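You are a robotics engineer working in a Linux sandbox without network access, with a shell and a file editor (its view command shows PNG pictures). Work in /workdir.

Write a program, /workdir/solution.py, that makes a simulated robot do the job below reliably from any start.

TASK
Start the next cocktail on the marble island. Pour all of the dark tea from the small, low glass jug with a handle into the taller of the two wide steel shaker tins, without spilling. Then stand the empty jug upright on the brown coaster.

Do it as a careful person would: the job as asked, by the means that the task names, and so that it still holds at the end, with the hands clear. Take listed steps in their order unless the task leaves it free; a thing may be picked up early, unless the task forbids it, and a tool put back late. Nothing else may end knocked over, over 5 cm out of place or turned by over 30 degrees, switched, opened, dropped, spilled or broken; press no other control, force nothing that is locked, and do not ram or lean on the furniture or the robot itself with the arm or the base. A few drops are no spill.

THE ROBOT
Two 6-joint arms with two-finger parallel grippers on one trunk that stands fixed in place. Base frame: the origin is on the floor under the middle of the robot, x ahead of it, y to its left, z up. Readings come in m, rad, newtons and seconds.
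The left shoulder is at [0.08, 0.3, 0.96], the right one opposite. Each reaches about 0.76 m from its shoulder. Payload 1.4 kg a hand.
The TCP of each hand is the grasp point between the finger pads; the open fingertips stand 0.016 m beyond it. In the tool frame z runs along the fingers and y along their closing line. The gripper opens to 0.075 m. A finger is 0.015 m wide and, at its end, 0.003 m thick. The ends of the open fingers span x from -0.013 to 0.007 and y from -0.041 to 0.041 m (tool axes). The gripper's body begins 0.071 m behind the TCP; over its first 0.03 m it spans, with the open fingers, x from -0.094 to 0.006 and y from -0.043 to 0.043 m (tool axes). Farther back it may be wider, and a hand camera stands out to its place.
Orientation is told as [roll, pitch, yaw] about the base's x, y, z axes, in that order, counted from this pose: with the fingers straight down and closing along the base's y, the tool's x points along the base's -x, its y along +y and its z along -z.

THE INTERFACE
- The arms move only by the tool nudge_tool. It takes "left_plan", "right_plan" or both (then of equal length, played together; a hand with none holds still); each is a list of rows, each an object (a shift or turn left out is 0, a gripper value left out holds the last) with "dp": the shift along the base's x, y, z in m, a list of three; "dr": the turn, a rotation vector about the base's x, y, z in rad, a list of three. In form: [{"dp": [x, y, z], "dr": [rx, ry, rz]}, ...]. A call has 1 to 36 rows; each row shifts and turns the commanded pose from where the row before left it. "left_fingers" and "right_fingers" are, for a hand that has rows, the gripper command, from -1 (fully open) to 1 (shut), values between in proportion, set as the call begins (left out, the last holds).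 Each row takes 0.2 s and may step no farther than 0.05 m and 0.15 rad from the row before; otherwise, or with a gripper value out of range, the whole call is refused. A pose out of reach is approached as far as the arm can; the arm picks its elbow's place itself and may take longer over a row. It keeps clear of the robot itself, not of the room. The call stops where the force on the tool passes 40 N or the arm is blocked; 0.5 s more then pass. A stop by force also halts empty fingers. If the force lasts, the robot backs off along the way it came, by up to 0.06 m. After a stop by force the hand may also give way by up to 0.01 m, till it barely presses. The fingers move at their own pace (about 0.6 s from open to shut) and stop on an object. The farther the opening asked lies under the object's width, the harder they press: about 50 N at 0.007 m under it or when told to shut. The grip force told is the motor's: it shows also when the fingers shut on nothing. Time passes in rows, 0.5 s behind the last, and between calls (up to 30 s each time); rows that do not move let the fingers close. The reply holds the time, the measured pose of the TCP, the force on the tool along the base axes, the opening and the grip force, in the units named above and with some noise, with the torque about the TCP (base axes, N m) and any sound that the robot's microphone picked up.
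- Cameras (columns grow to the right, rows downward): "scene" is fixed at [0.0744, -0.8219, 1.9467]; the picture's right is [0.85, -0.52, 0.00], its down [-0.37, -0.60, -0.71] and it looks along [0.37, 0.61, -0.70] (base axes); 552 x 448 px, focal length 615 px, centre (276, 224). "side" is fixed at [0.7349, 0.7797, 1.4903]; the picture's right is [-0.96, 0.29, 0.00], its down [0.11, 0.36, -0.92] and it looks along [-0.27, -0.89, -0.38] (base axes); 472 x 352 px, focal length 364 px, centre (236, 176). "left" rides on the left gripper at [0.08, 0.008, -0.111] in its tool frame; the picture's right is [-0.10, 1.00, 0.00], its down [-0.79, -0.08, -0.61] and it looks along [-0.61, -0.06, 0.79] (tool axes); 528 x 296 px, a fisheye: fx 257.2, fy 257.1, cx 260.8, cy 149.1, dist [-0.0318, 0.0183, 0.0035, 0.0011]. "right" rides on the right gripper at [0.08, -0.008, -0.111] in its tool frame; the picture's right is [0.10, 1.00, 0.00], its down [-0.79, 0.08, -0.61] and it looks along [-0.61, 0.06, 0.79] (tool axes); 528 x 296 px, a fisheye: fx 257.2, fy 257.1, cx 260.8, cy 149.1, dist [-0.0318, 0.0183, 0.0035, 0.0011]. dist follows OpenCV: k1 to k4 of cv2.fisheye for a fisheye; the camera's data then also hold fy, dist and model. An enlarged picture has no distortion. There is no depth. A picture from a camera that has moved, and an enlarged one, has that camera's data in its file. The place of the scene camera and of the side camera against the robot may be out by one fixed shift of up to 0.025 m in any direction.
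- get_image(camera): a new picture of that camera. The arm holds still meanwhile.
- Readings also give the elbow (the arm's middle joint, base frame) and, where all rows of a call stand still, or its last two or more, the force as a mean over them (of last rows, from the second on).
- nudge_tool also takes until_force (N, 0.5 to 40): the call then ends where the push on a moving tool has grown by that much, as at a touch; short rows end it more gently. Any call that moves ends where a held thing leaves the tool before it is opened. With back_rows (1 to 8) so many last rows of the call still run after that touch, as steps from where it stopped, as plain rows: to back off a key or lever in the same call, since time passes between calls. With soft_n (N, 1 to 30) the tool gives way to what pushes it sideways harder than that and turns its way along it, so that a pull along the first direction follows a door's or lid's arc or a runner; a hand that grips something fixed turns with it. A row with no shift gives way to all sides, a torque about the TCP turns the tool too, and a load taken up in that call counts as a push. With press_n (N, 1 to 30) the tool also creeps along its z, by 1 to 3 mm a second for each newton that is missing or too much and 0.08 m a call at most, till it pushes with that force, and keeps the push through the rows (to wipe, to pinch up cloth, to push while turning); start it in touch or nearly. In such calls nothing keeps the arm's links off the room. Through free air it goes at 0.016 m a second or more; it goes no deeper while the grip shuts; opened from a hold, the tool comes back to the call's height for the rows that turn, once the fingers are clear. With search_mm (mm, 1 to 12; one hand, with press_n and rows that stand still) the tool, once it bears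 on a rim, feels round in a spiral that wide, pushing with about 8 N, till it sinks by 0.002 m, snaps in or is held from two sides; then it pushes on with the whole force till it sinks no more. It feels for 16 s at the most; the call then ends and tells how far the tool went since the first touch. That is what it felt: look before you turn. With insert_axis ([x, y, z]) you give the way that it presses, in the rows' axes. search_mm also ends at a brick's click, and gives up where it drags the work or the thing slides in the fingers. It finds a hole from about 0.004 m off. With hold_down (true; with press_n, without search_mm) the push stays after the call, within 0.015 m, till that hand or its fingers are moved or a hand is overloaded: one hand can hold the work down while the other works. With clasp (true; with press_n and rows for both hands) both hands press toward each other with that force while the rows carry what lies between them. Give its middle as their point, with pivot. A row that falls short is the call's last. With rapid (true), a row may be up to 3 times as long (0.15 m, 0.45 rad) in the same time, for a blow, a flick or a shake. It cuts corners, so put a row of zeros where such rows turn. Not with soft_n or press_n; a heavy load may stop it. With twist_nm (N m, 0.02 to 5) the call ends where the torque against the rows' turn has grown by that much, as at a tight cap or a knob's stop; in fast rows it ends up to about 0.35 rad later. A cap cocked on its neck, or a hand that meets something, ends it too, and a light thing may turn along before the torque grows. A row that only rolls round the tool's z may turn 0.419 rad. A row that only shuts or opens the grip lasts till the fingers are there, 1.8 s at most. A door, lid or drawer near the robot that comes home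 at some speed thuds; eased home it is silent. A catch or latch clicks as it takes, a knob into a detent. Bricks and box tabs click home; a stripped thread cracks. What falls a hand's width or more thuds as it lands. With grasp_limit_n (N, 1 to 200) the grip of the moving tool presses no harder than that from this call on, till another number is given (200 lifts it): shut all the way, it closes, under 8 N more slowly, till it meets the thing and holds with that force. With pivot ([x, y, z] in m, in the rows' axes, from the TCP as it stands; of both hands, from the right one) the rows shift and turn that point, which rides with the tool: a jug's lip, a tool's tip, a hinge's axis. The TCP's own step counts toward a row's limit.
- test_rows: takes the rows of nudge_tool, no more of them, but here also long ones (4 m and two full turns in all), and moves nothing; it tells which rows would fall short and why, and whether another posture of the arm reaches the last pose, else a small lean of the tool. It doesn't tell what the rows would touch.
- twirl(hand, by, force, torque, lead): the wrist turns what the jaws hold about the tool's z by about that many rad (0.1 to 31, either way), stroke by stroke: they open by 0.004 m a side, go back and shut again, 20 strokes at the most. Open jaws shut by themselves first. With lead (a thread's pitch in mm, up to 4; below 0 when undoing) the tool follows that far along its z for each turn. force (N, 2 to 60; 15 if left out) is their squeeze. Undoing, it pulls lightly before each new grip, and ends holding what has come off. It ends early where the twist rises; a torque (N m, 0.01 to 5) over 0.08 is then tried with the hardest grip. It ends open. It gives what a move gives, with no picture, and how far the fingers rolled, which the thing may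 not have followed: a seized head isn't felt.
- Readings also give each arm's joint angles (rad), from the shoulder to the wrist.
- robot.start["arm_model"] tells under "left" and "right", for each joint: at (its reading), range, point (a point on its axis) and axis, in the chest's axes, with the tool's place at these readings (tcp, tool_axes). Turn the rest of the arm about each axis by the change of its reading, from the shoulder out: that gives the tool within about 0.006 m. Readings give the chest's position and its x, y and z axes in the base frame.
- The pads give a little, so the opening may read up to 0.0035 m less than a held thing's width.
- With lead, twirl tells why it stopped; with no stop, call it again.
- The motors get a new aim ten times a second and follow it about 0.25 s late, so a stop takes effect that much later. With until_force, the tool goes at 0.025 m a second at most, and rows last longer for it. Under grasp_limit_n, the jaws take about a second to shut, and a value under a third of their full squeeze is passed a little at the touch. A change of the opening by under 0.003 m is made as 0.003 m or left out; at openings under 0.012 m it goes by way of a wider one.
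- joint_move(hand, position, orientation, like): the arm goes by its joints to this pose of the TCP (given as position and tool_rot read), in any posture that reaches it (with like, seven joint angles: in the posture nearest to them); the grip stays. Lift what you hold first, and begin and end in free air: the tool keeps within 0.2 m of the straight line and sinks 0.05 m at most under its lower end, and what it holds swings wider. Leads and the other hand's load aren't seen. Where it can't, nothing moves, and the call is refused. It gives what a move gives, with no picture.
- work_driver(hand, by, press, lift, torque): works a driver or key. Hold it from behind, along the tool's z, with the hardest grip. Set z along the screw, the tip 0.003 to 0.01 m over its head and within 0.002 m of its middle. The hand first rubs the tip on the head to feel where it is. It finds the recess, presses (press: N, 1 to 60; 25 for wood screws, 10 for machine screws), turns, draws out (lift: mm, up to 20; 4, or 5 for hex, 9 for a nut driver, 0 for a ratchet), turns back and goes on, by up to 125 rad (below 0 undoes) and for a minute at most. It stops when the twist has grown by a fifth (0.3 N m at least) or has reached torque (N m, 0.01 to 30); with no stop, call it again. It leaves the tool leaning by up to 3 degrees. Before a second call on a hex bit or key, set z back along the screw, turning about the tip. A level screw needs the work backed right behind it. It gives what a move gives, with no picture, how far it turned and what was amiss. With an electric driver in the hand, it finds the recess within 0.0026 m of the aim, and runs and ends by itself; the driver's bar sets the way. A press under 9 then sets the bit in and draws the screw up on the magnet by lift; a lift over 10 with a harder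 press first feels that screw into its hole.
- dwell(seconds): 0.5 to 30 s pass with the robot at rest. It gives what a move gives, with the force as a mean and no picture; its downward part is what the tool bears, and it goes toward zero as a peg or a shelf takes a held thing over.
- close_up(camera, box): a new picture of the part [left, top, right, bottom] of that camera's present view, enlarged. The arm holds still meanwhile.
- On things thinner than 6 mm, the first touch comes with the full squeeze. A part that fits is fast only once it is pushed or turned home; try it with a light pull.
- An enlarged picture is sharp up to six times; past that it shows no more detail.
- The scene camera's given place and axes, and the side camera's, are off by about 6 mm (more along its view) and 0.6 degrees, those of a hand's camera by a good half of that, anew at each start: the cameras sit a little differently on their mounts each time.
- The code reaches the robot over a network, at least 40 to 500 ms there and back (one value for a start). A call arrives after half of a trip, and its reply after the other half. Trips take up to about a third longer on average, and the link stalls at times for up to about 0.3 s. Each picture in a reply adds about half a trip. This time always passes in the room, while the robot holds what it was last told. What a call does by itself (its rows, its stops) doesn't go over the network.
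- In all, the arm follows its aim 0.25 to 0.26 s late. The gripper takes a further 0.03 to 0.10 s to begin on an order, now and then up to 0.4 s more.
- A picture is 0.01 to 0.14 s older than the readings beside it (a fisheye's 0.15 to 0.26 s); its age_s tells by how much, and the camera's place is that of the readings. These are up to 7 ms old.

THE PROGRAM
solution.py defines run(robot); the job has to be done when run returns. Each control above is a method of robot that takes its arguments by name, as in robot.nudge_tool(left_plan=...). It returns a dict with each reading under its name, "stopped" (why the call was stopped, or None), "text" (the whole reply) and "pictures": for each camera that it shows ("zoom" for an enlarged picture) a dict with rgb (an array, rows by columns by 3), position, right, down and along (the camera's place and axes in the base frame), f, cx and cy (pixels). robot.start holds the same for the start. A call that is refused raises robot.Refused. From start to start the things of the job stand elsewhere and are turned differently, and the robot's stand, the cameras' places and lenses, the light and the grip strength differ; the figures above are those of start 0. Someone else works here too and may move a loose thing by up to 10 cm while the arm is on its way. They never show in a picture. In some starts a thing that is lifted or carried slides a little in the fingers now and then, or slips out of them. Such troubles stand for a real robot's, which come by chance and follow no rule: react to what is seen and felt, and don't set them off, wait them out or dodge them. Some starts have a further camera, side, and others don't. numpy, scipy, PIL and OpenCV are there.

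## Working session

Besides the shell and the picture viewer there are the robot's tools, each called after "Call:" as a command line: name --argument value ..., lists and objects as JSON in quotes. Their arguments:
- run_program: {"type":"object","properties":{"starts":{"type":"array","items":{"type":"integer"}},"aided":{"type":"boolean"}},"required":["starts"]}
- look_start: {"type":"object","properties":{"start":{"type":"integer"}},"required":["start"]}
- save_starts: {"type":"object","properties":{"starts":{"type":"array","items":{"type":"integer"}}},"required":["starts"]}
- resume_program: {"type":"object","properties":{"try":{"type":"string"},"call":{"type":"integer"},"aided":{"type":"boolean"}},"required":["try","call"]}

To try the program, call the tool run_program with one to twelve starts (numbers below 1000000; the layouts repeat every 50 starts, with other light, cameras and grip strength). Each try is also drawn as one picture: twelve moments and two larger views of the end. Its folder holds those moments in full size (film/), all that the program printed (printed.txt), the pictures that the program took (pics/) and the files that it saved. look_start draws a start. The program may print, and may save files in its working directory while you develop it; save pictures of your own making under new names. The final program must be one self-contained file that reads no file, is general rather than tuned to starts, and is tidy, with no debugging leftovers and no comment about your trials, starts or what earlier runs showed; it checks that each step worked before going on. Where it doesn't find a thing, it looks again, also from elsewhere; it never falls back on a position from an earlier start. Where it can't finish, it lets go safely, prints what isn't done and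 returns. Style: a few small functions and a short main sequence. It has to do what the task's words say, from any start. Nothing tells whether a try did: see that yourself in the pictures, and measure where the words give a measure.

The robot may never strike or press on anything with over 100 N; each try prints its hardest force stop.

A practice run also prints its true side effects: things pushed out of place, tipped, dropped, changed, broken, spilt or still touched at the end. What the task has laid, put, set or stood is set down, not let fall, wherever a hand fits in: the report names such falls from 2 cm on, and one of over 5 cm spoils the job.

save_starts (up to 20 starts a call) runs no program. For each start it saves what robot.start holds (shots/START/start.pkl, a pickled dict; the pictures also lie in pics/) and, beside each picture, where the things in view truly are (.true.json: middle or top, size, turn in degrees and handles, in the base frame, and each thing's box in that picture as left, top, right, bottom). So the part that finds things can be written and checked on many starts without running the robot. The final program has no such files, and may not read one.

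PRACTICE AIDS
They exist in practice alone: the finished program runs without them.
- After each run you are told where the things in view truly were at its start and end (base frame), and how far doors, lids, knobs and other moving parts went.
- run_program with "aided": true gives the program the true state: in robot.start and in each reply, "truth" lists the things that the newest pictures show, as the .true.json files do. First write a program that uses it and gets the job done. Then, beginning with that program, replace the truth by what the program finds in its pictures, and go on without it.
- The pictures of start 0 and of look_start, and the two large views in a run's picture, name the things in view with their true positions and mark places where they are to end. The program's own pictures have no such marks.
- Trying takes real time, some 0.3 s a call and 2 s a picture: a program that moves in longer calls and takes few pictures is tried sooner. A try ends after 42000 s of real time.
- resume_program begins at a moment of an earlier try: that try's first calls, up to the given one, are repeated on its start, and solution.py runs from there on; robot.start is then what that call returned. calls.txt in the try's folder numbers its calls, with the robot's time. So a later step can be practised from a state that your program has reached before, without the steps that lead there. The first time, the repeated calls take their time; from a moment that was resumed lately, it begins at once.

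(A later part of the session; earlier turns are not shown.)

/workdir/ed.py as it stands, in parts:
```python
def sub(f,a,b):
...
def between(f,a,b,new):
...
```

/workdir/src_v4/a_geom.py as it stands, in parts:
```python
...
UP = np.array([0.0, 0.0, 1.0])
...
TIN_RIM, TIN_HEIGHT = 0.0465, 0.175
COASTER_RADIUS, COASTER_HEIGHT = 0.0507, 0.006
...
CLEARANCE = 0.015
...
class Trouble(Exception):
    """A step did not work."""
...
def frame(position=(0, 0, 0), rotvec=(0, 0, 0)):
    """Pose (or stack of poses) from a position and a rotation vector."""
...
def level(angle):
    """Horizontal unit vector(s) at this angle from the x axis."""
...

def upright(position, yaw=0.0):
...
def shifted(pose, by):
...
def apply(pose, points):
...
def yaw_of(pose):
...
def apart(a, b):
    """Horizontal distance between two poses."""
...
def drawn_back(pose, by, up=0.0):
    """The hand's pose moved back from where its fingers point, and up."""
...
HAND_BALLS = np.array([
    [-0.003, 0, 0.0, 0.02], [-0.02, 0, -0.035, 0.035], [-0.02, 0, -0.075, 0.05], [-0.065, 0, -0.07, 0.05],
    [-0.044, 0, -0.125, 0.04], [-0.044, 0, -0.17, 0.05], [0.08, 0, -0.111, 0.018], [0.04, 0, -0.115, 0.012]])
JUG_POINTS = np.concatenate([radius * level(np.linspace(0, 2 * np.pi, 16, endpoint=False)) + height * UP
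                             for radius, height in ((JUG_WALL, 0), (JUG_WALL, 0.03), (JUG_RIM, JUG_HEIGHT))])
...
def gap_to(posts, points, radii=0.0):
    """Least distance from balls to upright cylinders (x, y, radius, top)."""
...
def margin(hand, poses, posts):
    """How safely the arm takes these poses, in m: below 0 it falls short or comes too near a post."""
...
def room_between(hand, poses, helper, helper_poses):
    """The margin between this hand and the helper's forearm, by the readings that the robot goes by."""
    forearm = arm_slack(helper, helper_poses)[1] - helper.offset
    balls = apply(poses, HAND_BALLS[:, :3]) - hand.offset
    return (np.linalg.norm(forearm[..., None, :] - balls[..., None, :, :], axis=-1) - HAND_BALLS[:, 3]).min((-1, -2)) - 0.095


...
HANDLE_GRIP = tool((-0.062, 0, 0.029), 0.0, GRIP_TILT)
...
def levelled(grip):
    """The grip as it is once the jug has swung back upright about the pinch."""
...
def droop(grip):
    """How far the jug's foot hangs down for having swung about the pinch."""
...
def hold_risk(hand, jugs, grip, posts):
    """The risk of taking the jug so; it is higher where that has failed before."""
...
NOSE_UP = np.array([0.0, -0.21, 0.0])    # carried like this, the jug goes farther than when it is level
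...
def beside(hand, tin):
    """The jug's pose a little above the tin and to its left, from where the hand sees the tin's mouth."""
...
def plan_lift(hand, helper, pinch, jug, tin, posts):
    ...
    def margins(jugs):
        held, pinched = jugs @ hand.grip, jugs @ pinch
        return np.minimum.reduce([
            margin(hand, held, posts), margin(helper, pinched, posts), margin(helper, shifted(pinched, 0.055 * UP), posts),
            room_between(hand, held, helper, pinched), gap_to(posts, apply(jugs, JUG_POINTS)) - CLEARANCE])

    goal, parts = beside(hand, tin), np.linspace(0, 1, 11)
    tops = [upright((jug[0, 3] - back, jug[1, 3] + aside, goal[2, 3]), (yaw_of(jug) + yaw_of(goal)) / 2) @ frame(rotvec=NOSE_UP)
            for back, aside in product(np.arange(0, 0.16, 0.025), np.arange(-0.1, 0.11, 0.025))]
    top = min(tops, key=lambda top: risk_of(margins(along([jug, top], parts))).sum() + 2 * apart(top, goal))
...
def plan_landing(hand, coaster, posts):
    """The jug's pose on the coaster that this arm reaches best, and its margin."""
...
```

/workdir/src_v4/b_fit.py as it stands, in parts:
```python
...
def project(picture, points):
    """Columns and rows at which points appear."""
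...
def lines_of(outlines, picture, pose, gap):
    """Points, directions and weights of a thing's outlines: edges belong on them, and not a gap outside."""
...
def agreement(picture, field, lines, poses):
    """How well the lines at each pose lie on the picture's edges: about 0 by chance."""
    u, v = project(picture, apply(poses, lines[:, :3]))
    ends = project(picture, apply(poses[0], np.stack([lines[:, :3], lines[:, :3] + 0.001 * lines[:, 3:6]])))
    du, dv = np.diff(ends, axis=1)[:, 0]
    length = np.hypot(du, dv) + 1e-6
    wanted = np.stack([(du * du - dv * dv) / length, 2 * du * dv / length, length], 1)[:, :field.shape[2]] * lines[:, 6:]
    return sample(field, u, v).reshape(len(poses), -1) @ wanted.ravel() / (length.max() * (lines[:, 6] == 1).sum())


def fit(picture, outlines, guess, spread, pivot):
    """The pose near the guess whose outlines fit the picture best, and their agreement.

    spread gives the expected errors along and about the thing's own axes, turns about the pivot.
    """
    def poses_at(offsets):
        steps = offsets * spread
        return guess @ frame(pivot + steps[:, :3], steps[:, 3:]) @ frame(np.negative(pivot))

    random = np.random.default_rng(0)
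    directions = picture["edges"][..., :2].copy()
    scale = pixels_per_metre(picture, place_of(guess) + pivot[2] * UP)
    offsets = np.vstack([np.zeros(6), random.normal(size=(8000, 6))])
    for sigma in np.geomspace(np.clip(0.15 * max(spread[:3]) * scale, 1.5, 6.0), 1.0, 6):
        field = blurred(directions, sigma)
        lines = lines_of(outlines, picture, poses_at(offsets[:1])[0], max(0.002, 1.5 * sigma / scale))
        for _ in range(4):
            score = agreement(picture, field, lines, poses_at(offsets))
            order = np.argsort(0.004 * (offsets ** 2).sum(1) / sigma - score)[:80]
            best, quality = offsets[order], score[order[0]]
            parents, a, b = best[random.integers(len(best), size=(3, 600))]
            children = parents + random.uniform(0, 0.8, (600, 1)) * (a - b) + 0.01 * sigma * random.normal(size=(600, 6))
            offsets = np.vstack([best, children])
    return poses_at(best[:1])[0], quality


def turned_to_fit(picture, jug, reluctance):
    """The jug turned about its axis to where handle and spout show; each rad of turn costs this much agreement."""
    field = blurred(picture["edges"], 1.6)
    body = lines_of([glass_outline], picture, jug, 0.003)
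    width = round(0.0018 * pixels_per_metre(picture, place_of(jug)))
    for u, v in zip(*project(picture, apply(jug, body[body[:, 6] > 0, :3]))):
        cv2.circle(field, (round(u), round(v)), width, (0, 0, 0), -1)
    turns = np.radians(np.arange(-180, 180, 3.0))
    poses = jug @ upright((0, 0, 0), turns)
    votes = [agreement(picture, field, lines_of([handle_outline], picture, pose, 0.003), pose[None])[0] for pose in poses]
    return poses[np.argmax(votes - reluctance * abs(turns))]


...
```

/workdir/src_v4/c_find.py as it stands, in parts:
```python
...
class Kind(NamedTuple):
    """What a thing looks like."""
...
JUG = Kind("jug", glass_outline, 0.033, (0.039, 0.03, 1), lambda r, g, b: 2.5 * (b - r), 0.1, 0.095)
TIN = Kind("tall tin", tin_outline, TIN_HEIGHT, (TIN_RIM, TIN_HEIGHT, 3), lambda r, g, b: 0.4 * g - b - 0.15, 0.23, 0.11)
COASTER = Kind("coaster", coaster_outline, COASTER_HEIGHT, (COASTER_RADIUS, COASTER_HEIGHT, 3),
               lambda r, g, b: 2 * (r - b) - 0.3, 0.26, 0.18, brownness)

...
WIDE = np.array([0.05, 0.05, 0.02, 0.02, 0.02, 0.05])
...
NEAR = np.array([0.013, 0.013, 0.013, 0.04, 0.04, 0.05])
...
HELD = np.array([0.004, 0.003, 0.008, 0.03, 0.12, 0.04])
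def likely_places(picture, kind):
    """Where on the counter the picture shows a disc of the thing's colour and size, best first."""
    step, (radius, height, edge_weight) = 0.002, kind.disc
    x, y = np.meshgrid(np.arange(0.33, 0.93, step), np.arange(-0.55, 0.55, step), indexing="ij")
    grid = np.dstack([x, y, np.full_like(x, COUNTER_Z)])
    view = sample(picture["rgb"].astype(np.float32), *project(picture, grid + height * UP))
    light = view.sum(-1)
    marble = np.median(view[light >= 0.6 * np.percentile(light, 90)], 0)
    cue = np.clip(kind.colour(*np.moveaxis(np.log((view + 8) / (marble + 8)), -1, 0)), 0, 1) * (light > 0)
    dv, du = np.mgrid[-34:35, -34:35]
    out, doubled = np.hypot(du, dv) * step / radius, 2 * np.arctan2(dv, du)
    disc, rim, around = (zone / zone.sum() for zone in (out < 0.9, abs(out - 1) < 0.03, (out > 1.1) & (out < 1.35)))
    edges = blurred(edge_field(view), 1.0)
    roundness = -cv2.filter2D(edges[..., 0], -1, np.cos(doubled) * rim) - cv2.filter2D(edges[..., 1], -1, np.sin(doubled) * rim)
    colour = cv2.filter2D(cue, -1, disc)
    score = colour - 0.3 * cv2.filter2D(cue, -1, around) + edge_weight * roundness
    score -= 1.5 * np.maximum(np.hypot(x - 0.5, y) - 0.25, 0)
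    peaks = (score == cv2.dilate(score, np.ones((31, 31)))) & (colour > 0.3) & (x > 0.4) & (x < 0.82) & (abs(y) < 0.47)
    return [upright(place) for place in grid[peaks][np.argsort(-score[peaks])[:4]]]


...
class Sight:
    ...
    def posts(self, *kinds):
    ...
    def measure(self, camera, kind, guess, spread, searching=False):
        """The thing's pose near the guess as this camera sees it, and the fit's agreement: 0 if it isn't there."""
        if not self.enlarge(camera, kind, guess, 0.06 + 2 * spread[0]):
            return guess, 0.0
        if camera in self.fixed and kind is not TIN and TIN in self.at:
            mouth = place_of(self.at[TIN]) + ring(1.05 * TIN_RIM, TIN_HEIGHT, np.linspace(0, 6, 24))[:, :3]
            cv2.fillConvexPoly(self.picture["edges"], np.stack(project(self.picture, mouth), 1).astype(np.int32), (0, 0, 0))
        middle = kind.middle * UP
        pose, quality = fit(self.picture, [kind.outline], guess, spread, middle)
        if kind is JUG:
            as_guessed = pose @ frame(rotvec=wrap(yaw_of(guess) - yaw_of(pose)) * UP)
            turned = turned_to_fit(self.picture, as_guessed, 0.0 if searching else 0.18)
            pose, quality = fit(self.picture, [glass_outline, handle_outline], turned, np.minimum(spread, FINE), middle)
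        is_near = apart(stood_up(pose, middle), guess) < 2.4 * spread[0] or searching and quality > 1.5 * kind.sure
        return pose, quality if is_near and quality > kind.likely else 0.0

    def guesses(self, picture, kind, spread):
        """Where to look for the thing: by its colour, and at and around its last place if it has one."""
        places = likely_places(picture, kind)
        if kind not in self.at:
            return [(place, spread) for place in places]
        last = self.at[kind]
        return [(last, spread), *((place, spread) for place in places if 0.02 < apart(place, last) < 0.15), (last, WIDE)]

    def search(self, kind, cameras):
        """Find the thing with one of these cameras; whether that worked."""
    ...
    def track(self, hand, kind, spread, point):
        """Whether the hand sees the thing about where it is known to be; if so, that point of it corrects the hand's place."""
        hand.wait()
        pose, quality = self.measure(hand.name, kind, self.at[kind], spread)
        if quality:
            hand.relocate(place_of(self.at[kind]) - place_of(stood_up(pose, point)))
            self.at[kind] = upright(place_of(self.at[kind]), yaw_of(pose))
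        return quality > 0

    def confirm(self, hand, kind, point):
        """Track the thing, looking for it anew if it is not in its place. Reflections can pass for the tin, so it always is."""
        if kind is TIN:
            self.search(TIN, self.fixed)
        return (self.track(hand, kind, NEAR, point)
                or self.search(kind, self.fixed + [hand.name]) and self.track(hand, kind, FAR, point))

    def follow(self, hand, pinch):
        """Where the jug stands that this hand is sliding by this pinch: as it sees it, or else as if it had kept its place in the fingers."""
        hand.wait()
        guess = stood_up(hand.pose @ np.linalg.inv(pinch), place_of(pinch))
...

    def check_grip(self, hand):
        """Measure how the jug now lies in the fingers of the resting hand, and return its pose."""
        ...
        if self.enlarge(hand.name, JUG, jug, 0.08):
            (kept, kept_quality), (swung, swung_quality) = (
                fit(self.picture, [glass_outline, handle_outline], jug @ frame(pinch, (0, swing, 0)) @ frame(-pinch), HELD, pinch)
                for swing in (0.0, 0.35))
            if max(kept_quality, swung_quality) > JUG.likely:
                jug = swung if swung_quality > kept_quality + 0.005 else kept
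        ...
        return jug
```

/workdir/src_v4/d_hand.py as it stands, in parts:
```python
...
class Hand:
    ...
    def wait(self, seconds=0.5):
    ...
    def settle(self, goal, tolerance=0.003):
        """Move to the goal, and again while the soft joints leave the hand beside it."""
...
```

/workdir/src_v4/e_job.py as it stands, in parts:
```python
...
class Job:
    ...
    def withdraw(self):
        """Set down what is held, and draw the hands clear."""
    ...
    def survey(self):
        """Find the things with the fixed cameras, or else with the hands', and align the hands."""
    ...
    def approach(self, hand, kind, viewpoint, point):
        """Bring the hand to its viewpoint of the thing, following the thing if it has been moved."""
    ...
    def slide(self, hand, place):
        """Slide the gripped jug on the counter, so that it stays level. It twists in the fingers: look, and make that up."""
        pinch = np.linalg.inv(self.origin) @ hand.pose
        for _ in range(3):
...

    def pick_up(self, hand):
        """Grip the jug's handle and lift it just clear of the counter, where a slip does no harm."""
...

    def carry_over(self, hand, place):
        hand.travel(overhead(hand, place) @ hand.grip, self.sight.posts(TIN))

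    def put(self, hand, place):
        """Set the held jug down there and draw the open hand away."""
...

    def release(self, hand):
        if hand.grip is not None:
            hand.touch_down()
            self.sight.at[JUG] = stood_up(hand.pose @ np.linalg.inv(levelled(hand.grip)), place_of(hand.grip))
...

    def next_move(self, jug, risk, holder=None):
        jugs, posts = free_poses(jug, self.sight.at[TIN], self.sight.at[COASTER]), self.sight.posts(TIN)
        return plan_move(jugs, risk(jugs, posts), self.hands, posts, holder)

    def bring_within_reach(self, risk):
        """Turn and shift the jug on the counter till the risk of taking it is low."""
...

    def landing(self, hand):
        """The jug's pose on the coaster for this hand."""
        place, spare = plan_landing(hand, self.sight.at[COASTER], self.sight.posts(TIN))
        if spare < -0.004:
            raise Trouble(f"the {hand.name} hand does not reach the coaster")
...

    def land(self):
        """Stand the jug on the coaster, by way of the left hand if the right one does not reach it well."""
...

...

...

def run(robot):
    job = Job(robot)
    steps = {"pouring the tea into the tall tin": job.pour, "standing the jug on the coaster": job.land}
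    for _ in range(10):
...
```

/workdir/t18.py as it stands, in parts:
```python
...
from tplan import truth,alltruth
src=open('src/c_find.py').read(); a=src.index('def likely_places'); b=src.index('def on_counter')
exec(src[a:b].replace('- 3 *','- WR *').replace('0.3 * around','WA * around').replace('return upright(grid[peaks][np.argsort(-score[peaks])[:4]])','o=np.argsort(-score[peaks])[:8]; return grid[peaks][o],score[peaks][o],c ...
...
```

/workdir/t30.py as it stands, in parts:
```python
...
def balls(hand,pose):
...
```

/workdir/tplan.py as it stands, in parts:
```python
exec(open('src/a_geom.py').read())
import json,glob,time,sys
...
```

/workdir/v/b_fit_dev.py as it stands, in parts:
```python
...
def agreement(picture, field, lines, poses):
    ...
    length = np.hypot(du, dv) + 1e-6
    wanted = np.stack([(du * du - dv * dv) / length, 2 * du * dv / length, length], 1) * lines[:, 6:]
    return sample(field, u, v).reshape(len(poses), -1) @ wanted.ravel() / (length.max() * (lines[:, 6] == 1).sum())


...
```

```bash
cd /workdir && python - <<'E'
from ed import *
sub('a_geom.py','''    return (np.linalg.norm(forearm[..., None, :] - balls[..., None, :, :], axis=-1) - HAND_BALLS[:, 3]).min((-1, -2)) - 0.095
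''','''    gaps = np.linalg.norm(forearm[..., None, :] - balls[..., None, :, :], axis=-1) - HAND_BALLS[:, 3]
    return gaps.min((-1, -2)) - 0.095
''')
sub('a_geom.py','''        return np.minimum.reduce([
            margin(hand, held, posts), margin(helper, pinched, posts), margin(helper, shifted(pinched, 0.055 * UP), posts),
            room_between(hand, held, helper, pinched), gap_to(posts, apply(jugs, JUG_POINTS)) - CLEARANCE])

    goal, parts = beside(hand, tin), np.linspace(0, 1, 11)
    tops = [upright((jug[0, 3] - back, jug[1, 3] + aside, goal[2, 3]), (yaw_of(jug) + yaw_of(goal)) / 2) @ frame(rotvec=NOSE_UP)
''','''        return np.minimum.reduce([margin(hand, held, posts), room_between(hand, held, helper, pinched),
                                  margin(helper, pinched, posts), margin(helper, shifted(pinched, 0.055 * UP), posts),
                                  gap_to(posts, apply(jugs, JUG_POINTS)) - CLEARANCE])

    goal, parts = beside(hand, tin), np.linspace(0, 1, 11)
    half_turned = (yaw_of(jug) + yaw_of(goal)) / 2
    tops = [upright((jug[0, 3] - back, jug[1, 3] + aside, goal[2, 3]), half_turned) @ frame(rotvec=NOSE_UP)
''')
sub('b_fit.py','''    wanted = np.stack([(du * du - dv * dv) / length, 2 * du * dv / length, length], 1)[:, :field.shape[2]] * lines[:, 6:]
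''','''    wanted = np.stack([(du * du - dv * dv) / length, 2 * du * dv / length, length], 1) * lines[:, 6:]
    wanted = wanted[:, :field.shape[2]]
''')
sub('b_fit.py','''            children = parents + random.uniform(0, 0.8, (600, 1)) * (a - b) + 0.01 * sigma * random.normal(size=(600, 6))
            offsets = np.vstack([best, children])
''','''            children = parents + random.uniform(0, 0.8, (600, 1)) * (a - b)
            offsets = np.vstack([best, children + 0.01 * sigma * random.normal(size=(600, 6))])
''')
sub('b_fit.py','''    votes = [agreement(picture, field, lines_of([handle_outline], picture, pose, 0.003), pose[None])[0] for pose in poses]
''','''    votes = [agreement(picture, field, lines_of([handle_outline], picture, pose, 0.003), pose[None])[0]
             for pose in poses]
''')
sub('c_find.py','''TIN = Kind("tall tin", tin_outline, TIN_HEIGHT, (TIN_RIM, TIN_HEIGHT, 3), lambda r, g, b: 0.4 * g - b - 0.15, 0.23, 0.11)
''','''TIN = Kind("tall tin", tin_outline, TIN_HEIGHT, (TIN_RIM, TIN_HEIGHT, 3),
           lambda r, g, b: 0.4 * g - b - 0.15, 0.23, 0.11)
''')
sub('c_find.py','''    roundness = -cv2.filter2D(edges[..., 0], -1, np.cos(doubled) * rim) - cv2.filter2D(edges[..., 1], -1, np.sin(doubled) * rim)
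''','''    roundness = -(cv2.filter2D(edges[..., 0], -1, np.cos(doubled) * rim)
                  + cv2.filter2D(edges[..., 1], -1, np.sin(doubled) * rim))
''')
sub('c_find.py','''            cv2.fillConvexPoly(self.picture["edges"], np.stack(project(self.picture, mouth), 1).astype(np.int32), (0, 0, 0))
''','''            hidden = np.stack(project(self.picture, mouth), 1).astype(np.int32)
            cv2.fillConvexPoly(self.picture["edges"], hidden, (0, 0, 0))
''')
sub('c_find.py','''        return [(last, spread), *((place, spread) for place in places if 0.02 < apart(place, last) < 0.15), (last, WIDE)]
''','''        moved = [place for place in places if 0.02 < apart(place, last) < 0.15]
        return [(place, spread) for place in (last, *moved)] + [(last, WIDE)]
''')
sub('c_find.py','''        """Whether the hand sees the thing about where it is known to be; if so, that point of it corrects the hand's place."""
''','''        """Whether the hand sees the thing about where it should be; if so, this point of it corrects the hand."""
''')
sub('c_find.py','''        """Track the thing, looking for it anew if it is not in its place. Reflections can pass for the tin, so it always is."""
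''','''        """Track the thing, and search if it is not in its place; always for the tin, which reflections can mimic."""
''')
sub('c_find.py','''        """Where the jug stands that this hand is sliding by this pinch: as it sees it, or else as if it had kept its place in the fingers."""
''','''        """Where the jug stands that this hand is sliding: as it is seen, or else as the pinch would have it."""
''')
sub('c_find.py','''            (kept, kept_quality), (swung, swung_quality) = (
                fit(self.picture, [glass_outline, handle_outline], jug @ frame(pinch, (0, swing, 0)) @ frame(-pinch), HELD, pinch)
                for swing in (0.0, 0.35))
''','''            (kept, kept_quality), (swung, swung_quality) = (
                fit(self.picture, [glass_outline, handle_outline], guess, HELD, pinch)
                for guess in (jug, jug @ frame(pinch, (0, 0.35, 0)) @ frame(-pinch)))
''')
sub('e_job.py','''        """Slide the gripped jug on the counter, so that it stays level. It twists in the fingers: look, and make that up."""
''','''        """Slide the gripped jug on the counter, where it stays level, making up for its twist in the fingers."""
''')
sub('e_job.py','''    def carry_over(self, hand, place):
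''','''    def carry_over(self, hand, place):
        """Bring the held jug over this place, higher than the tin."""
''')
sub('e_job.py','''    def release(self, hand):
''','''    def release(self, hand):
        """Lower the jug if it is held, let go of it and back away."""
''')
sub('e_job.py','''    def next_move(self, jug, risk, holder=None):
''','''    def next_move(self, jug, risk, holder=None):
        """The next move of the jug on the counter that lowers the risk of taking it."""
''')
between('e_job.py','''    def land(self):''','''

def run(robot):''','''    def stand_on_coaster(self, hand):
        """Look at the coaster from close by, set the held jug down on it, and see that it stands there."""
        def viewpoint(coaster):
            pose = shifted(self.landing(hand, coaster) @ levelled(hand.grip), droop(hand.grip) * UP)
            return drawn_back(pose, 0.07, 0.055) if hand is self.right else shifted(pose, (0, -0.11, 0.025))

        sight = self.sight
        self.approach(hand, COASTER, viewpoint, COASTER_HEIGHT * UP)
        sight.check_grip(hand)
        hand.settle(viewpoint(sight.at[COASTER]), 0.008)
        self.put(hand, self.landing(hand, sight.at[COASTER]))
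        hand.wait()
        jug, jug_seen = sight.measure(hand.name, JUG, sight.at[JUG], NEAR)
        coaster, coaster_seen = sight.measure(hand.name, COASTER, sight.at[COASTER], NEAR)
        if not jug_seen or apart(jug, coaster if coaster_seen else sight.at[COASTER]) > 0.022:
            raise Trouble("the jug is not seen on the middle of the coaster")

    def land(self):
        """Stand the jug on the coaster, by way of the left hand if the right one does not reach it well."""
        def left_risk(jugs, posts):
            return hold_risk(self.left, jugs, HANDLE_GRIP, posts)

        hand, sight = self.right, self.sight
        if hand.grip is not None:
            sight.search(COASTER, sight.fixed)
            self.origin = self.next_move(self.origin, left_risk, holder=hand)[2]
        if hand.grip is not None and plan_landing(hand, sight.at[COASTER], sight.posts(TIN))[1] > 0.012:
            self.carry_over(hand, sight.at[COASTER])
        else:
            hand = self.left
            self.survey()
            if apart(sight.at[JUG], sight.at[COASTER]) < 0.018:
                return
            self.bring_within_reach(left_risk)
            self.pick_up(hand)
        self.stand_on_coaster(hand)
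        self.withdraw()
''')
sub('e_job.py','''    def landing(self, hand):
        """The jug's pose on the coaster for this hand."""
        place, spare = plan_landing(hand, self.sight.at[COASTER], self.sight.posts(TIN))
''','''    def landing(self, hand, coaster):
        """The jug's pose on the coaster for this hand."""
        place, spare = plan_landing(hand, coaster, self.sight.posts(TIN))
''')
E
awk 'length>120 {print FILENAME":"FNR": "length}' src/*.py; ./mk.sh; tail -25 src/e_job.py
```

```text
1219 solution.py
        else:
            hand = self.left
            self.survey()
            if apart(sight.at[JUG], sight.at[COASTER]) < 0.018:
                return
            self.bring_within_reach(left_risk)
            self.pick_up(hand)
        self.stand_on_coaster(hand)
        self.withdraw()


def run(robot):
    job = Job(robot)
    steps = {"pouring the tea into the tall tin": job.pour, "standing the jug on the coaster": job.land}
    for _ in range(10):
        try:
            for name, step in list(steps.items()):
                step()
                del steps[name]
            return
        except (Trouble, robot.Refused) as trouble:
            print(f"Trouble while {name}: {trouble}.")
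            with suppress(Trouble, robot.Refused):
                job.withdraw()
    print("Not done:", " and ".join(steps))
```

Call:
run_program --starts '[50,51,56,57,58,59,60,61,62,88]' --aided true

```text
start 50: the program ran to its end; ended at 253 s after 145 calls; force stops 0; side effects: none; picture: runs/040_start50/film.png
truly, at the start (base frame, m): small glass jug middle [0.638, -0.047, 0.948], turned 21.0 degrees; large shaker tin middle [0.662, -0.213, 1.003], turned -32.0 degrees; coaster middle [0.591, 0.174, 0.918], turned 6.0 degrees; vodka bottle middle [0.73, 0.243, 1.067], turned 82.0 degrees; tall cocktail glass middle [0.7, -0.523, 0.994], turned 90.0 degrees; ice cube middle [0.685, -0.517, 1.054], turned 71.0 degrees; ice cube middle [0.715, -0.514, 1.055], turned -56.0 degrees; tall cocktail glass middle [0.696, -0.622, 0.994], turned 90.0 degrees
truly, at the end (base frame, m): small glass jug middle [0.582, 0.166, 0.954], turned 41.0 degrees; large shaker tin middle [0.662, -0.213, 1.003], turned -32.0 degrees; coaster middle [0.591, 0.175, 0.918], turned 6.0 degrees
truly, parts that move: island barware drawer slides from 0 (shut) to 400 (open) mm: 0 at the start, 0 to 0 on the way, 0 at the end

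start 51: the program ran to its end; ended at 199 s after 114 calls; force stops 0; side effects: none; picture: runs/040_start51/film.png
truly, at the start (base frame, m): small glass jug middle [0.574, -0.041, 0.948], turned 59.0 degrees; large shaker tin middle [0.566, -0.288, 1.003], turned -56.0 degrees; coaster middle [0.531, 0.189, 0.918], turned 145.0 degrees; vodka bottle middle [0.68, 0.243, 1.067], turned 82.0 degrees; tall cocktail glass middle [0.65, -0.523, 0.994], turned 90.0 degrees; ice cube middle [0.635, -0.517, 1.054], turned 71.0 degrees; long bar spoon middle [0.807, 0.073, 0.921], turned -175.0 degrees; wooden cork stopper middle [0.68, 0.243, 1.219], turned 82.0 degrees
truly, at the end (base frame, m): small glass jug middle [0.523, 0.185, 0.954], turned 46.0 degrees; large shaker tin middle [0.566, -0.288, 1.003], turned -56.0 degrees; coaster middle [0.531, 0.189, 0.918], turned 145.0 degrees; vodka bottle middle [0.68, 0.243, 1.067], turned 82.0 degrees; ice cube middle [0.635, -0.517, 1.054], turned 71.0 degrees
truly, parts that move: island barware drawer slides from 0 (shut) to 400 (open) mm: 0 at the start, 0 to 0 on the way, 0 at the end

start 56: the program ran to its end; ended at 300 s after 186 calls; force stops 0; side effects: none; picture: runs/040_start56/film.png
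truly, at the start (base frame, m): small glass jug middle [0.615, 0.058, 0.948], turned -18.0 degrees; large shaker tin middle [0.679, -0.126, 1.003], turned -9.0 degrees; coaster middle [0.612, 0.206, 0.918], turned -178.0 degrees; tall cocktail glass middle [0.7, -0.423, 0.994], turned 90.0 degrees; vodka bottle middle [0.73, 0.343, 1.067], turned 82.0 degrees; tall cocktail glass middle [0.696, -0.522, 0.994], turned 90.0 degrees; long bar spoon middle [0.857, 0.173, 0.921], turned -175.0 degrees
truly, at the end (base frame, m): small glass jug middle [0.597, 0.209, 0.954], turned -12.0 degrees; large shaker tin middle [0.679, -0.126, 1.003], turned -9.0 degrees; coaster middle [0.612, 0.206, 0.918], turned -178.0 degrees
truly, parts that move: island barware drawer slides from 0 (shut) to 400 (open) mm: 0 at the start, 0 to 0 on the way, 0 at the end

start 57: the program ran to its end; ended at 308 s after 190 calls; force stops 0; side effects: spilled 4 ml or g; something was spilt; picture: runs/040_start57/film.png
truly, at the start (base frame, m): small glass jug middle [0.59, 0.043, 0.948], turned -90.0 degrees; large shaker tin middle [0.572, -0.222, 1.003], turned -126.0 degrees; coaster middle [0.545, 0.251, 0.918], turned -136.0 degrees; vodka bottle middle [0.68, 0.293, 1.067], turned 82.0 degrees; tall cocktail glass middle [0.65, -0.473, 0.994], turned 90.0 degrees; ice cube middle [0.635, -0.467, 1.054], turned 71.0 degrees; ice cube middle [0.665, -0.464, 1.055], turned -56.0 degrees; tall cocktail glass middle [0.646, -0.572, 0.994], turned 90.0 degrees; ice cube middle [0.636, -0.565, 1.055], turned 70.0 degrees; ice cube middle [0.661, -0.573, 1.057], turned -94.0 degrees; long bar spoon middle [0.807, 0.123, 0.921], turned -175.0 degrees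; wooden cork stopper middle [0.68, 0.293, 1.219], turned 82.0 degrees; steel jigger middle [0.814, 0.172, 0.976], turned 90.0 degrees; black napkin middle [0.778, 0.076, 0.917], its own corners [[0.871, 0.01, 0.916], [0.872, 0.016, 0.917], [0.864, 0.014, 0.918], [0.864, 0.016, 0.919]], 26% lying open
truly, at the end (base frame, m): small glass jug middle [0.531, 0.258, 0.954], turned -2.0 degrees; large shaker tin middle [0.572, -0.222, 1.003], turned -126.0 degrees; coaster middle [0.545, 0.251, 0.918], turned -136.0 degrees; ice cube middle [0.635, -0.467, 1.054], turned 71.0 degrees; vodka bottle middle [0.68, 0.293, 1.067], turned 82.0 degrees; tall cocktail glass middle [0.65, -0.473, 0.994], turned 90.0 degrees
truly, parts that move: island barware drawer slides from 0 (shut) to 400 (open) mm: 0 at the start, 0 to 0 on the way, 0 at the end

start 58: the program ran to its end; ended at 249 s after 141 calls; force stops 0; side effects: none; picture: runs/040_start58/film.png
truly, at the start (base frame, m): small glass jug middle [0.588, 0.004, 0.948], turned 90.0 degrees; large shaker tin middle [0.555, -0.134, 1.003], turned 56.0 degrees; coaster middle [0.473, 0.192, 0.918], turned 129.0 degrees; vodka bottle middle [0.63, 0.293, 1.067], turned 82.0 degrees; tall cocktail glass middle [0.6, -0.473, 0.994], turned 90.0 degrees; tall cocktail glass middle [0.596, -0.572, 0.994], turned 90.0 degrees
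truly, at the end (base frame, m): small glass jug middle [0.467, 0.188, 0.954], turned 51.0 degrees; large shaker tin middle [0.555, -0.134, 1.003], turned 56.0 degrees; coaster middle [0.473, 0.192, 0.918], turned 129.0 degrees; vodka bottle middle [0.63, 0.293, 1.067], turned 82.0 degrees; tall cocktail glass middle [0.6, -0.473, 0.994], turned 90.0 degrees; wooden cork stopper middle [0.63, 0.293, 1.219], turned 82.0 degrees; tall cocktail glass middle [0.596, -0.572, 0.994], turned 90.0 degrees
truly, parts that move: island barware drawer slides from 0 (shut) to 400 (open) mm: 0 at the start, 0 to 0 on the way, 0 at the end

start 59: the program ran to its end; ended at 324 s after 192 calls; force stops 0; side effects: none; picture: runs/040_start59/film.png
truly, at the start (base frame, m): small glass jug middle [0.561, 0.059, 0.948], turned 87.0 degrees; large shaker tin middle [0.597, -0.098, 1.003], turned -108.0 degrees; coaster middle [0.566, 0.26, 0.918], turned 91.0 degrees; tall cocktail glass middle [0.65, -0.423, 0.994], turned 90.0 degrees; ice cube middle [0.635, -0.417, 1.054], turned 71.0 degrees; vodka bottle middle [0.68, 0.343, 1.067], turned 82.0 degrees; ice cube middle [0.665, -0.414, 1.055], turned -56.0 degrees; tall cocktail glass middle [0.646, -0.522, 0.994], turned 90.0 degrees; long bar spoon middle [0.807, 0.173, 0.921], turned -175.0 degrees; black napkin middle [0.778, 0.126, 0.917], its own corners [[0.871, 0.06, 0.916], [0.872, 0.066, 0.917], [0.864, 0.064, 0.918], [0.864, 0.066, 0.919]], 26% lying open; steel jigger middle [0.814, 0.222, 0.976], turned 90.0 degrees; lime wedge middle [0.808, -0.441, 0.95], turned -130.0 degrees; wooden cork stopper middle [0.68, 0.343, 1.219], turned 82.0 degrees
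truly, at the end (base frame, m): small glass jug middle [0.555, 0.256, 0.954], turned -4.0 degrees; large shaker tin middle [0.597, -0.098, 1.003], turned -108.0 degrees; coaster middle [0.566, 0.26, 0.918], turned 91.0 degrees; ice cube middle [0.635, -0.417, 1.054], turned 71.0 degrees; tall cocktail glass middle [0.65, -0.423, 0.994], turned 90.0 degrees; ice cube middle [0.665, -0.414, 1.055], turned -56.0 degrees; vodka bottle middle [0.68, 0.343, 1.067], turned 82.0 degrees
truly, parts that move: island barware drawer slides from 0 (shut) to 400 (open) mm: 0 at the start, 0 to 0 on the way, 0 at the end

start 60: the program ran to its end; ended at 326 s after 194 calls; force stops 0; side effects: none; picture: runs/040_start60/film.png
truly, at the start (base frame, m): small glass jug middle [0.589, 0.002, 0.948], turned -37.0 degrees; large shaker tin middle [0.63, -0.184, 1.003], turned 162.0 degrees; coaster middle [0.534, 0.188, 0.918], turned -7.0 degrees; vodka bottle middle [0.68, 0.293, 1.067], turned 82.0 degrees; tall cocktail glass middle [0.65, -0.473, 0.994], turned 90.0 degrees; ice cube middle [0.635, -0.467, 1.054], turned 71.0 degrees; ice cube middle [0.665, -0.464, 1.055], turned -56.0 degrees; tall cocktail glass middle [0.646, -0.572, 0.994], turned 90.0 degrees; long bar spoon middle [0.807, 0.123, 0.921], turned -175.0 degrees; wooden cork stopper middle [0.68, 0.293, 1.219], turned 82.0 degrees; steel jigger middle [0.814, 0.172, 0.976], turned 90.0 degrees; black napkin middle [0.778, 0.076, 0.917], its own corners [[0.871, 0.01, 0.916], [0.872, 0.016, 0.917], [0.864, 0.014, 0.918], [0.864, 0.016, 0.919]], 26% lying open
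truly, at the end (base frame, m): small glass jug middle [0.526, 0.179, 0.954], turned 50.0 degrees; large shaker tin middle [0.63, -0.184, 1.003], turned 162.0 degrees; coaster middle [0.534, 0.188, 0.918], turned -7.0 degrees; ice cube middle [0.635, -0.467, 1.054], turned 71.0 degrees; vodka bottle middle [0.68, 0.293, 1.067], turned 82.0 degrees; tall cocktail glass middle [0.65, -0.473, 0.994], turned 90.0 degrees; ice cube middle [0.665, -0.464, 1.055], turned -56.0 degrees
truly, parts that move: island barware drawer slides from 0 (shut) to 400 (open) mm: 0 at the start, 0 to 0 on the way, 0 at the end
Trouble while pouring the tea into the tall tin: the jug slid in the fingers as it was lifted.

start 61: the program ran to its end; ended at 303 s after 153 calls; force stops 0; side effects: none; picture: runs/040_start61/film.png
truly, at the start (base frame, m): small glass jug middle [0.608, -0.012, 0.948], turned -47.0 degrees; large shaker tin middle [0.635, -0.185, 1.003], turned 137.0 degrees; coaster middle [0.542, 0.133, 0.918], turned -86.0 degrees; vodka bottle middle [0.68, 0.293, 1.067], turned 82.0 degrees; tall cocktail glass middle [0.65, -0.473, 0.994], turned 90.0 degrees; ice cube middle [0.635, -0.467, 1.054], turned 71.0 degrees; ice cube middle [0.665, -0.464, 1.055], turned -56.0 degrees; tall cocktail glass middle [0.646, -0.572, 0.994], turned 90.0 degrees; ice cube middle [0.636, -0.565, 1.055], turned 70.0 degrees; ice cube middle [0.661, -0.573, 1.057], turned -94.0 degrees; long bar spoon middle [0.807, 0.123, 0.921], turned -175.0 degrees; wooden cork stopper middle [0.68, 0.293, 1.219], turned 82.0 degrees; steel jigger middle [0.814, 0.172, 0.976], turned 90.0 degrees; black napkin middle [0.778, 0.076, 0.917], its own corners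 [[0.871, 0.01, 0.916], [0.872, 0.016, 0.917], [0.864, 0.014, 0.918], [0.864, 0.016, 0.919]], 26% lying open
truly, at the end (base frame, m): small glass jug middle [0.535, 0.132, 0.954], turned 41.0 degrees; large shaker tin middle [0.635, -0.185, 1.003], turned 137.0 degrees; coaster middle [0.542, 0.133, 0.918], turned -86.0 degrees; ice cube middle [0.635, -0.467, 1.054], turned 71.0 degrees; vodka bottle middle [0.68, 0.293, 1.067], turned 82.0 degrees; tall cocktail glass middle [0.65, -0.473, 0.994], turned 90.0 degrees; ice cube middle [0.665, -0.464, 1.055], turned -56.0 degrees
truly, parts that move: island barware drawer slides from 0 (shut) to 400 (open) mm: 0 at the start, 0 to 0 on the way, 0 at the end

start 62: the program ran to its end; ended at 238 s after 146 calls; force stops 0; side effects: none; picture: runs/040_start62/film.png
truly, at the start (base frame, m): small glass jug middle [0.638, -0.046, 0.948], turned 90.0 degrees; large shaker tin middle [0.6, -0.247, 1.003], turned -128.0 degrees; coaster middle [0.522, 0.13, 0.918], turned 107.0 degrees; vodka bottle middle [0.68, 0.243, 1.067], turned 82.0 degrees; tall cocktail glass middle [0.65, -0.523, 0.994], turned 90.0 degrees; tall cocktail glass middle [0.646, -0.622, 0.994], turned 90.0 degrees; island barware drawer middle [0.748, -0.075, 0.763], slid to 0.0 (shut 0.0, open 0.4); wooden cork stopper middle [0.68, 0.243, 1.219], turned 82.0 degrees; long bar spoon middle [0.807, 0.073, 0.921], turned -175.0 degrees
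truly, at the end (base frame, m): small glass jug middle [0.519, 0.126, 0.954], turned 40.0 degrees; large shaker tin middle [0.6, -0.247, 1.003], turned -128.0 degrees; coaster middle [0.522, 0.13, 0.918], turned 107.0 degrees; vodka bottle middle [0.68, 0.243, 1.067], turned 82.0 degrees
truly, parts that move: island barware drawer slides from 0 (shut) to 400 (open) mm: 0 at the start, 0 to 0 on the way, 0 at the end

start 88: the program ran to its end; ended at 413 s after 205 calls; force stops 0; side effects: none; picture: runs/040_start88/film.png
truly, at the start (base frame, m): small glass jug middle [0.617, -0.036, 0.948], turned -171.0 degrees; large shaker tin middle [0.611, -0.229, 1.003], turned -22.0 degrees; coaster middle [0.525, 0.115, 0.918], turned -105.0 degrees; vodka bottle middle [0.68, 0.243, 1.067], turned 82.0 degrees; tall cocktail glass middle [0.65, -0.523, 0.994], turned 90.0 degrees; ice cube middle [0.635, -0.517, 1.054], turned 71.0 degrees; ice cube middle [0.665, -0.514, 1.055], turned -56.0 degrees; tall cocktail glass middle [0.646, -0.622, 0.994], turned 90.0 degrees; ice cube middle [0.636, -0.615, 1.055], turned 70.0 degrees; island barware drawer middle [0.748, -0.075, 0.763], slid to 0.0 (shut 0.0, open 0.4); wooden cork stopper middle [0.68, 0.243, 1.219], turned 82.0 degrees; long bar spoon middle [0.807, 0.073, 0.921], turned -175.0 degrees; measuring jug middle [0.78, 0.51, 0.987], turned 150.0 degrees
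truly, at the end (base frame, m): small glass jug middle [0.517, 0.11, 0.954], turned 45.0 degrees; large shaker tin middle [0.611, -0.229, 1.003], turned -22.0 degrees; coaster middle [0.525, 0.115, 0.918], turned -105.0 degrees; vodka bottle middle [0.68, 0.243, 1.067], turned 82.0 degrees; ice cube middle [0.635, -0.517, 1.054], turned 71.0 degrees
truly, parts that move: island barware drawer slides from 0 (shut) to 400 (open) mm: 0 at the start, 0 to 0 on the way, 0 at the end
```

```bash
cd /workdir && export OMP_NUM_THREADS=1 && cat runs/040_start57/text.txt | cut -c1-200; ls runs/040_start57 runs/040_start57/film
```

```text
  0     0 pour
  0     0 survey
  4     5   #0 scene tall tin s20 q0.38  -guess [2, 8, 8] -true [18, 6, 8] 
  6     5   #1 scene jug s20 q0.31  -guess [2, 9, 11] -true [16, 0, 12] yaw0 tilt1
  8     5   #2 scene coaster s20 q0.56  -guess [3, 3, 16] -true [16, 4, 16] 
 13    14   #3 scene jug s20 q0.31  -guess [2, 5, 11] -true [16, 0, 12] yaw1 tilt1
 14    14   #4 left jug s25 q0.19  -guess [-25, 7, -21] -true [-11, 2, -21] yaw-0 tilt2
 20    26   #5 scene jug s20 q0.31  -guess [2, 5, 11] -true [16, 0, 12] yaw1 tilt1
 21    26   #6 right jug s25 q0.22  -guess [-22, -10, -35] -true [-8, -15, -34] yaw6 tilt3
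 22    32 take left W125 38 off [20, -3, 13]
 25    36   #7 left jug s13 q0.18  -guess [7, -8, 2] -true [21, -13, 2] yaw-3 tilt3
 27    36   #8 scene tall tin s20 q0.38  -guess [1, 6, 8] -true [18, 5, 8] 
 30    43   #9 left jug s8 q0.15  -guess [1, 4, 7] -true [15, -1, 7] yaw-2 tilt3
 35    55   miss [2, 0, -1] 7 53 
 37    56   #10 left jug s13 q0.12  -guess [2, -4, 2] -true [16, -4, 2] yaw-1 tilt4
 40    65   #11 left jug s13 q0.15  -guess [-1, 3, -2] -true [24, 8, -2] yaw-1 tilt4
 40    65   slid -83.0 -> 1.0 wanted 1 [(-84, -83), (0, 1)]
 40    65 survey
 48    80   #12 scene tall tin s20 q0.39  -guess [1, 5, 7] -true [18, 5, 7] 
 50    80   #13 scene jug s20 q0.31  -guess [-3, -1, 11] -true [21, 4, 12] yaw1 tilt1
 52    80   #14 scene coaster s20 q0.56  -guess [3, 3, 17] -true [16, 3, 17] 
 52    80 take left W45 70 off [10, 1, 8]
 55    88   #15 left jug s13 q0.21  -guess [-3, -2, -7] -true [16, -3, -7] yaw3 tilt4
 57    88   #16 scene tall tin s20 q0.38  -guess [1, 6, 7] -true [18, 5, 7] 
 60    94   #17 left jug s8 q0.20  -guess [0, 6, 8] -true [18, 4, 9] yaw3 tilt2
 64   105   miss [1, -4, 5] 4 53 
 66   106   #18 left jug s13 q0.17  -guess [2, -3, 3] -true [20, -2, 3] yaw1 tilt1
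 66   106   slid 4.0 -> 4.0 wanted 4 [(5, 4)]
 66   106 take right H 96 off [15, 6, 21]
 69   112   #19 right jug s13 q0.22  -guess [9, 0, 5] -true [29, -2, 4] yaw3 tilt4
 71   112   #20 scene tall tin s20 q0.38  -guess [1, 5, 6] -true [18, 4, 6] 
 74   118   #21 right jug s8 q0.18  -guess [3, 0, 2] -true [23, -2, 1] yaw2 tilt5
 78   128   miss [3, 0, 3] 6 54 
 79   132   two 90 gaps 6 0 52 41
 79   132   PATH 90 z 18
 79   132   STOP right stopped in row 11 (left hand): the held thing left the tool; [] [0.74, 0.36, 0.0, 1.64, 0.39, 2.04, 0.38]
 80   137   two 289 gaps 6 0 53 41
 81   138   two 301 gaps 6 0 53 41
 82   140   two 330 gaps 6 0 53 41
 83   140   #22 grip q0.17 [6, 2, 4] rot [-0.0, 2.0, -1.0] gap 0.0061 true tilt 16 z 1.114 p 330 tea 0.14
 86   147   STOP left  ["row 5: the arm can't take that pose from this posture; short by 0.006 m and 0.0 rad)"] [0.73, 0.52, 0.0, 0.28, 1.06, 1.63, -0.19]
 87   148   STOP left  ["row 2: the arm can't take that pose from this posture; short by 0.005 m and 0.0 rad)"] [0.73, 0.52, 0.0, 0.28, 1.07, 1.63, -0.19]
 88   149   STOP left  ["row 3: the arm can't take that pose from this posture; short by 0.007 m and 0.0 rad)"] [0.73, 0.5, 0.0, 0.31, 1.09, 1.63, -0.19]
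 89   151   STOP left  ["row 4: the arm can't take that pose from this posture; short by 0.008 m and 0.0 rad)"] [0.73, 0.5, 0.0, 0.27, 1.13, 1.63, -0.19]
 92   158   lifted [0.409, -0.05, 1.167] 16
 95   160   #23 scene tall tin s20 q0.38  -guess [1, 4, 6] -true [18, 4, 6] 
 97   162   #24 right tall tin s13 q0.32  -guess [0, -6, -6] -true [17, -7, -6] 
 98   162   #25 grip q0.16 [3, 2, 3] rot [-0.0, 0.0, -0.0] gap 0.0061 true tilt 13 z 1.109 p 437 tea 0.19
101   169   #26 scene tall tin s20 q0.23  -guess [0, 2, 2] -true [17, 1, 2] 
103   171   #27 right tall tin s8 q0.15  -guess [-7, -3, 5] -true [10, -3, 5] 
103   171    stage 29 [-3, -1, 4] lag [0, 2, 4]
104   171   #28 grip q0.16 [4, 2, 4] rot [-0.0, 1.0, -0.0] gap 0.0061 true tilt 29 z 1.113 p 575 tea 0.10
107   177   #29 right tall tin s8 q0.25  -guess [1, 1, -2] -true [18, 1, -2] 
107   177    stage 37 [-5, -6, -3] lag [5, 1, -7]
108   177   #30 grip q0.13 [3, 2, 3] rot [0.0, 0.0, -0.0] gap 0.0061 true tilt 37 z 1.104 p 586 tea 0.11
111   185   #31 right tall tin s8 q0.25  -guess [4, 6, -5] -true [21, 6, -5] 
111   185    stage 79 [-10, -9, 17] lag [8, 2, 8]
112   185   #32 grip q0.15 [3, 2, 2] rot [-0.0, 0.0, 0.0] gap 0.0059 true tilt 79 z 1.115 p 601 tea 0.01
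115   191   #33 right tall tin s8 q0.26  -guess [3, 4, 0] -true [20, 3, 0] 
115   191    stage 99 [-18, -3, 20] lag [0, 2, 15]
116   191   #34 grip q0.13 [4, 2, 3] rot [0.0, 3.0, 0.0] gap 0.0059 true tilt 99 z 1.12 p 621 tea 0.01
119   198   #35 right tall tin s8 q0.24  -guess [7, 0, -4] -true [24, -1, -4] 
119   198    stage 127 [-16, -3, 10] lag [3, 0, 6]
125   212   #36 grip q0.18 [3, 2, 6] rot [-1.0, 3.0, -0.0] gap 0.005 true tilt 14 z 1.092 p 855 tea -0.03
125   212 land
127   212   #37 scene coaster s20 q0.56  -guess [3, 3, 15] -true [16, 3, 15] 
127   212 survey
127   212 put right [588, 22, 915] -1
133   226   down [-2, -1, 0]
138   235   put off by [1, 2, 13]
141   239   #38 scene tall tin s20 q0.33  -guess [1, 6, 8] -true [18, 5, 8] 
143   239   #39 scene jug s20 q0.31  -guess [15, 14, 2] -true [21, 5, 15] yaw-0 tilt1
145   239   #40 scene coaster s20 q0.56  -guess [3, 3, 17] -true [16, 4, 17] 
145   239 survey
147   239   #41 scene tall tin s20 q0.33  -guess [1, 5, 6] -true [18, 4, 6] 
149   239   #42 scene jug s20 q0.31  -guess [2, 6, 14] -true [20, 5, 14] yaw-0 tilt1
151   239   #43 scene coaster s20 q0.56  -guess [3, 3, 16] -true [16, 3, 16] 
151   239 take left H 98 off [11, -4, 10]
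154   250   #44 left jug s13 q0.16  -guess [4, 4, -10] -true [22, 2, -10] yaw-1 tilt5
156   250   #45 scene tall tin s20 q0.32  -guess [2, 7, 8] -true [18, 5, 8] 
159   256   #46 left jug s8 q0.13  -guess [3, 1, -1] -true [22, 0, -1] yaw-1 tilt3
163   265   miss [0, -1, 1] 6 53 
168   271   #47 grip q0.14 [-2, 0, 1] rot [0.0, 1.0, 0.0] gap 0.0063 true tilt 2 z 0.94 p 52 tea 0.00
171   276   #48 left coaster s13 q0.20  -guess [-4, -4, 0] -true [9, -4, 0] 
172   276   #49 grip q0.15 [-1, 0, 25] rot [4.0, -15.0, 1.0] gap 0.0067 true tilt 15 z 0.906 p 174 tea 0.04
174   282 put left [560, 251, 921] -5
183   296   down [-9, -8, -2, -16, 0]
186   302   put off by [1, 0, 3]
188   304   #50 left jug s13 q0.13  -guess [-8, 1, -9] -true [12, -7, -6] yaw-1 tilt2
189   304   #51 left coaster s13 q0.26  -guess [-3, -7, -12] -true [10, -7, -12] 
190   308 final [-4, 7, 6]
runs/040_start57:
calls.txt
film
film.png
log.pkl
pics
printed.txt
solution.py
text.txt

runs/040_start57/film:
00_0s.png
01_8s.png
02_32s.png
03_51s.png
04_82s.png
05_103s.png
06_145s.png
07_169s.png
08_239s.png
09_242s.png
10_281s.png
11_308s.png
```

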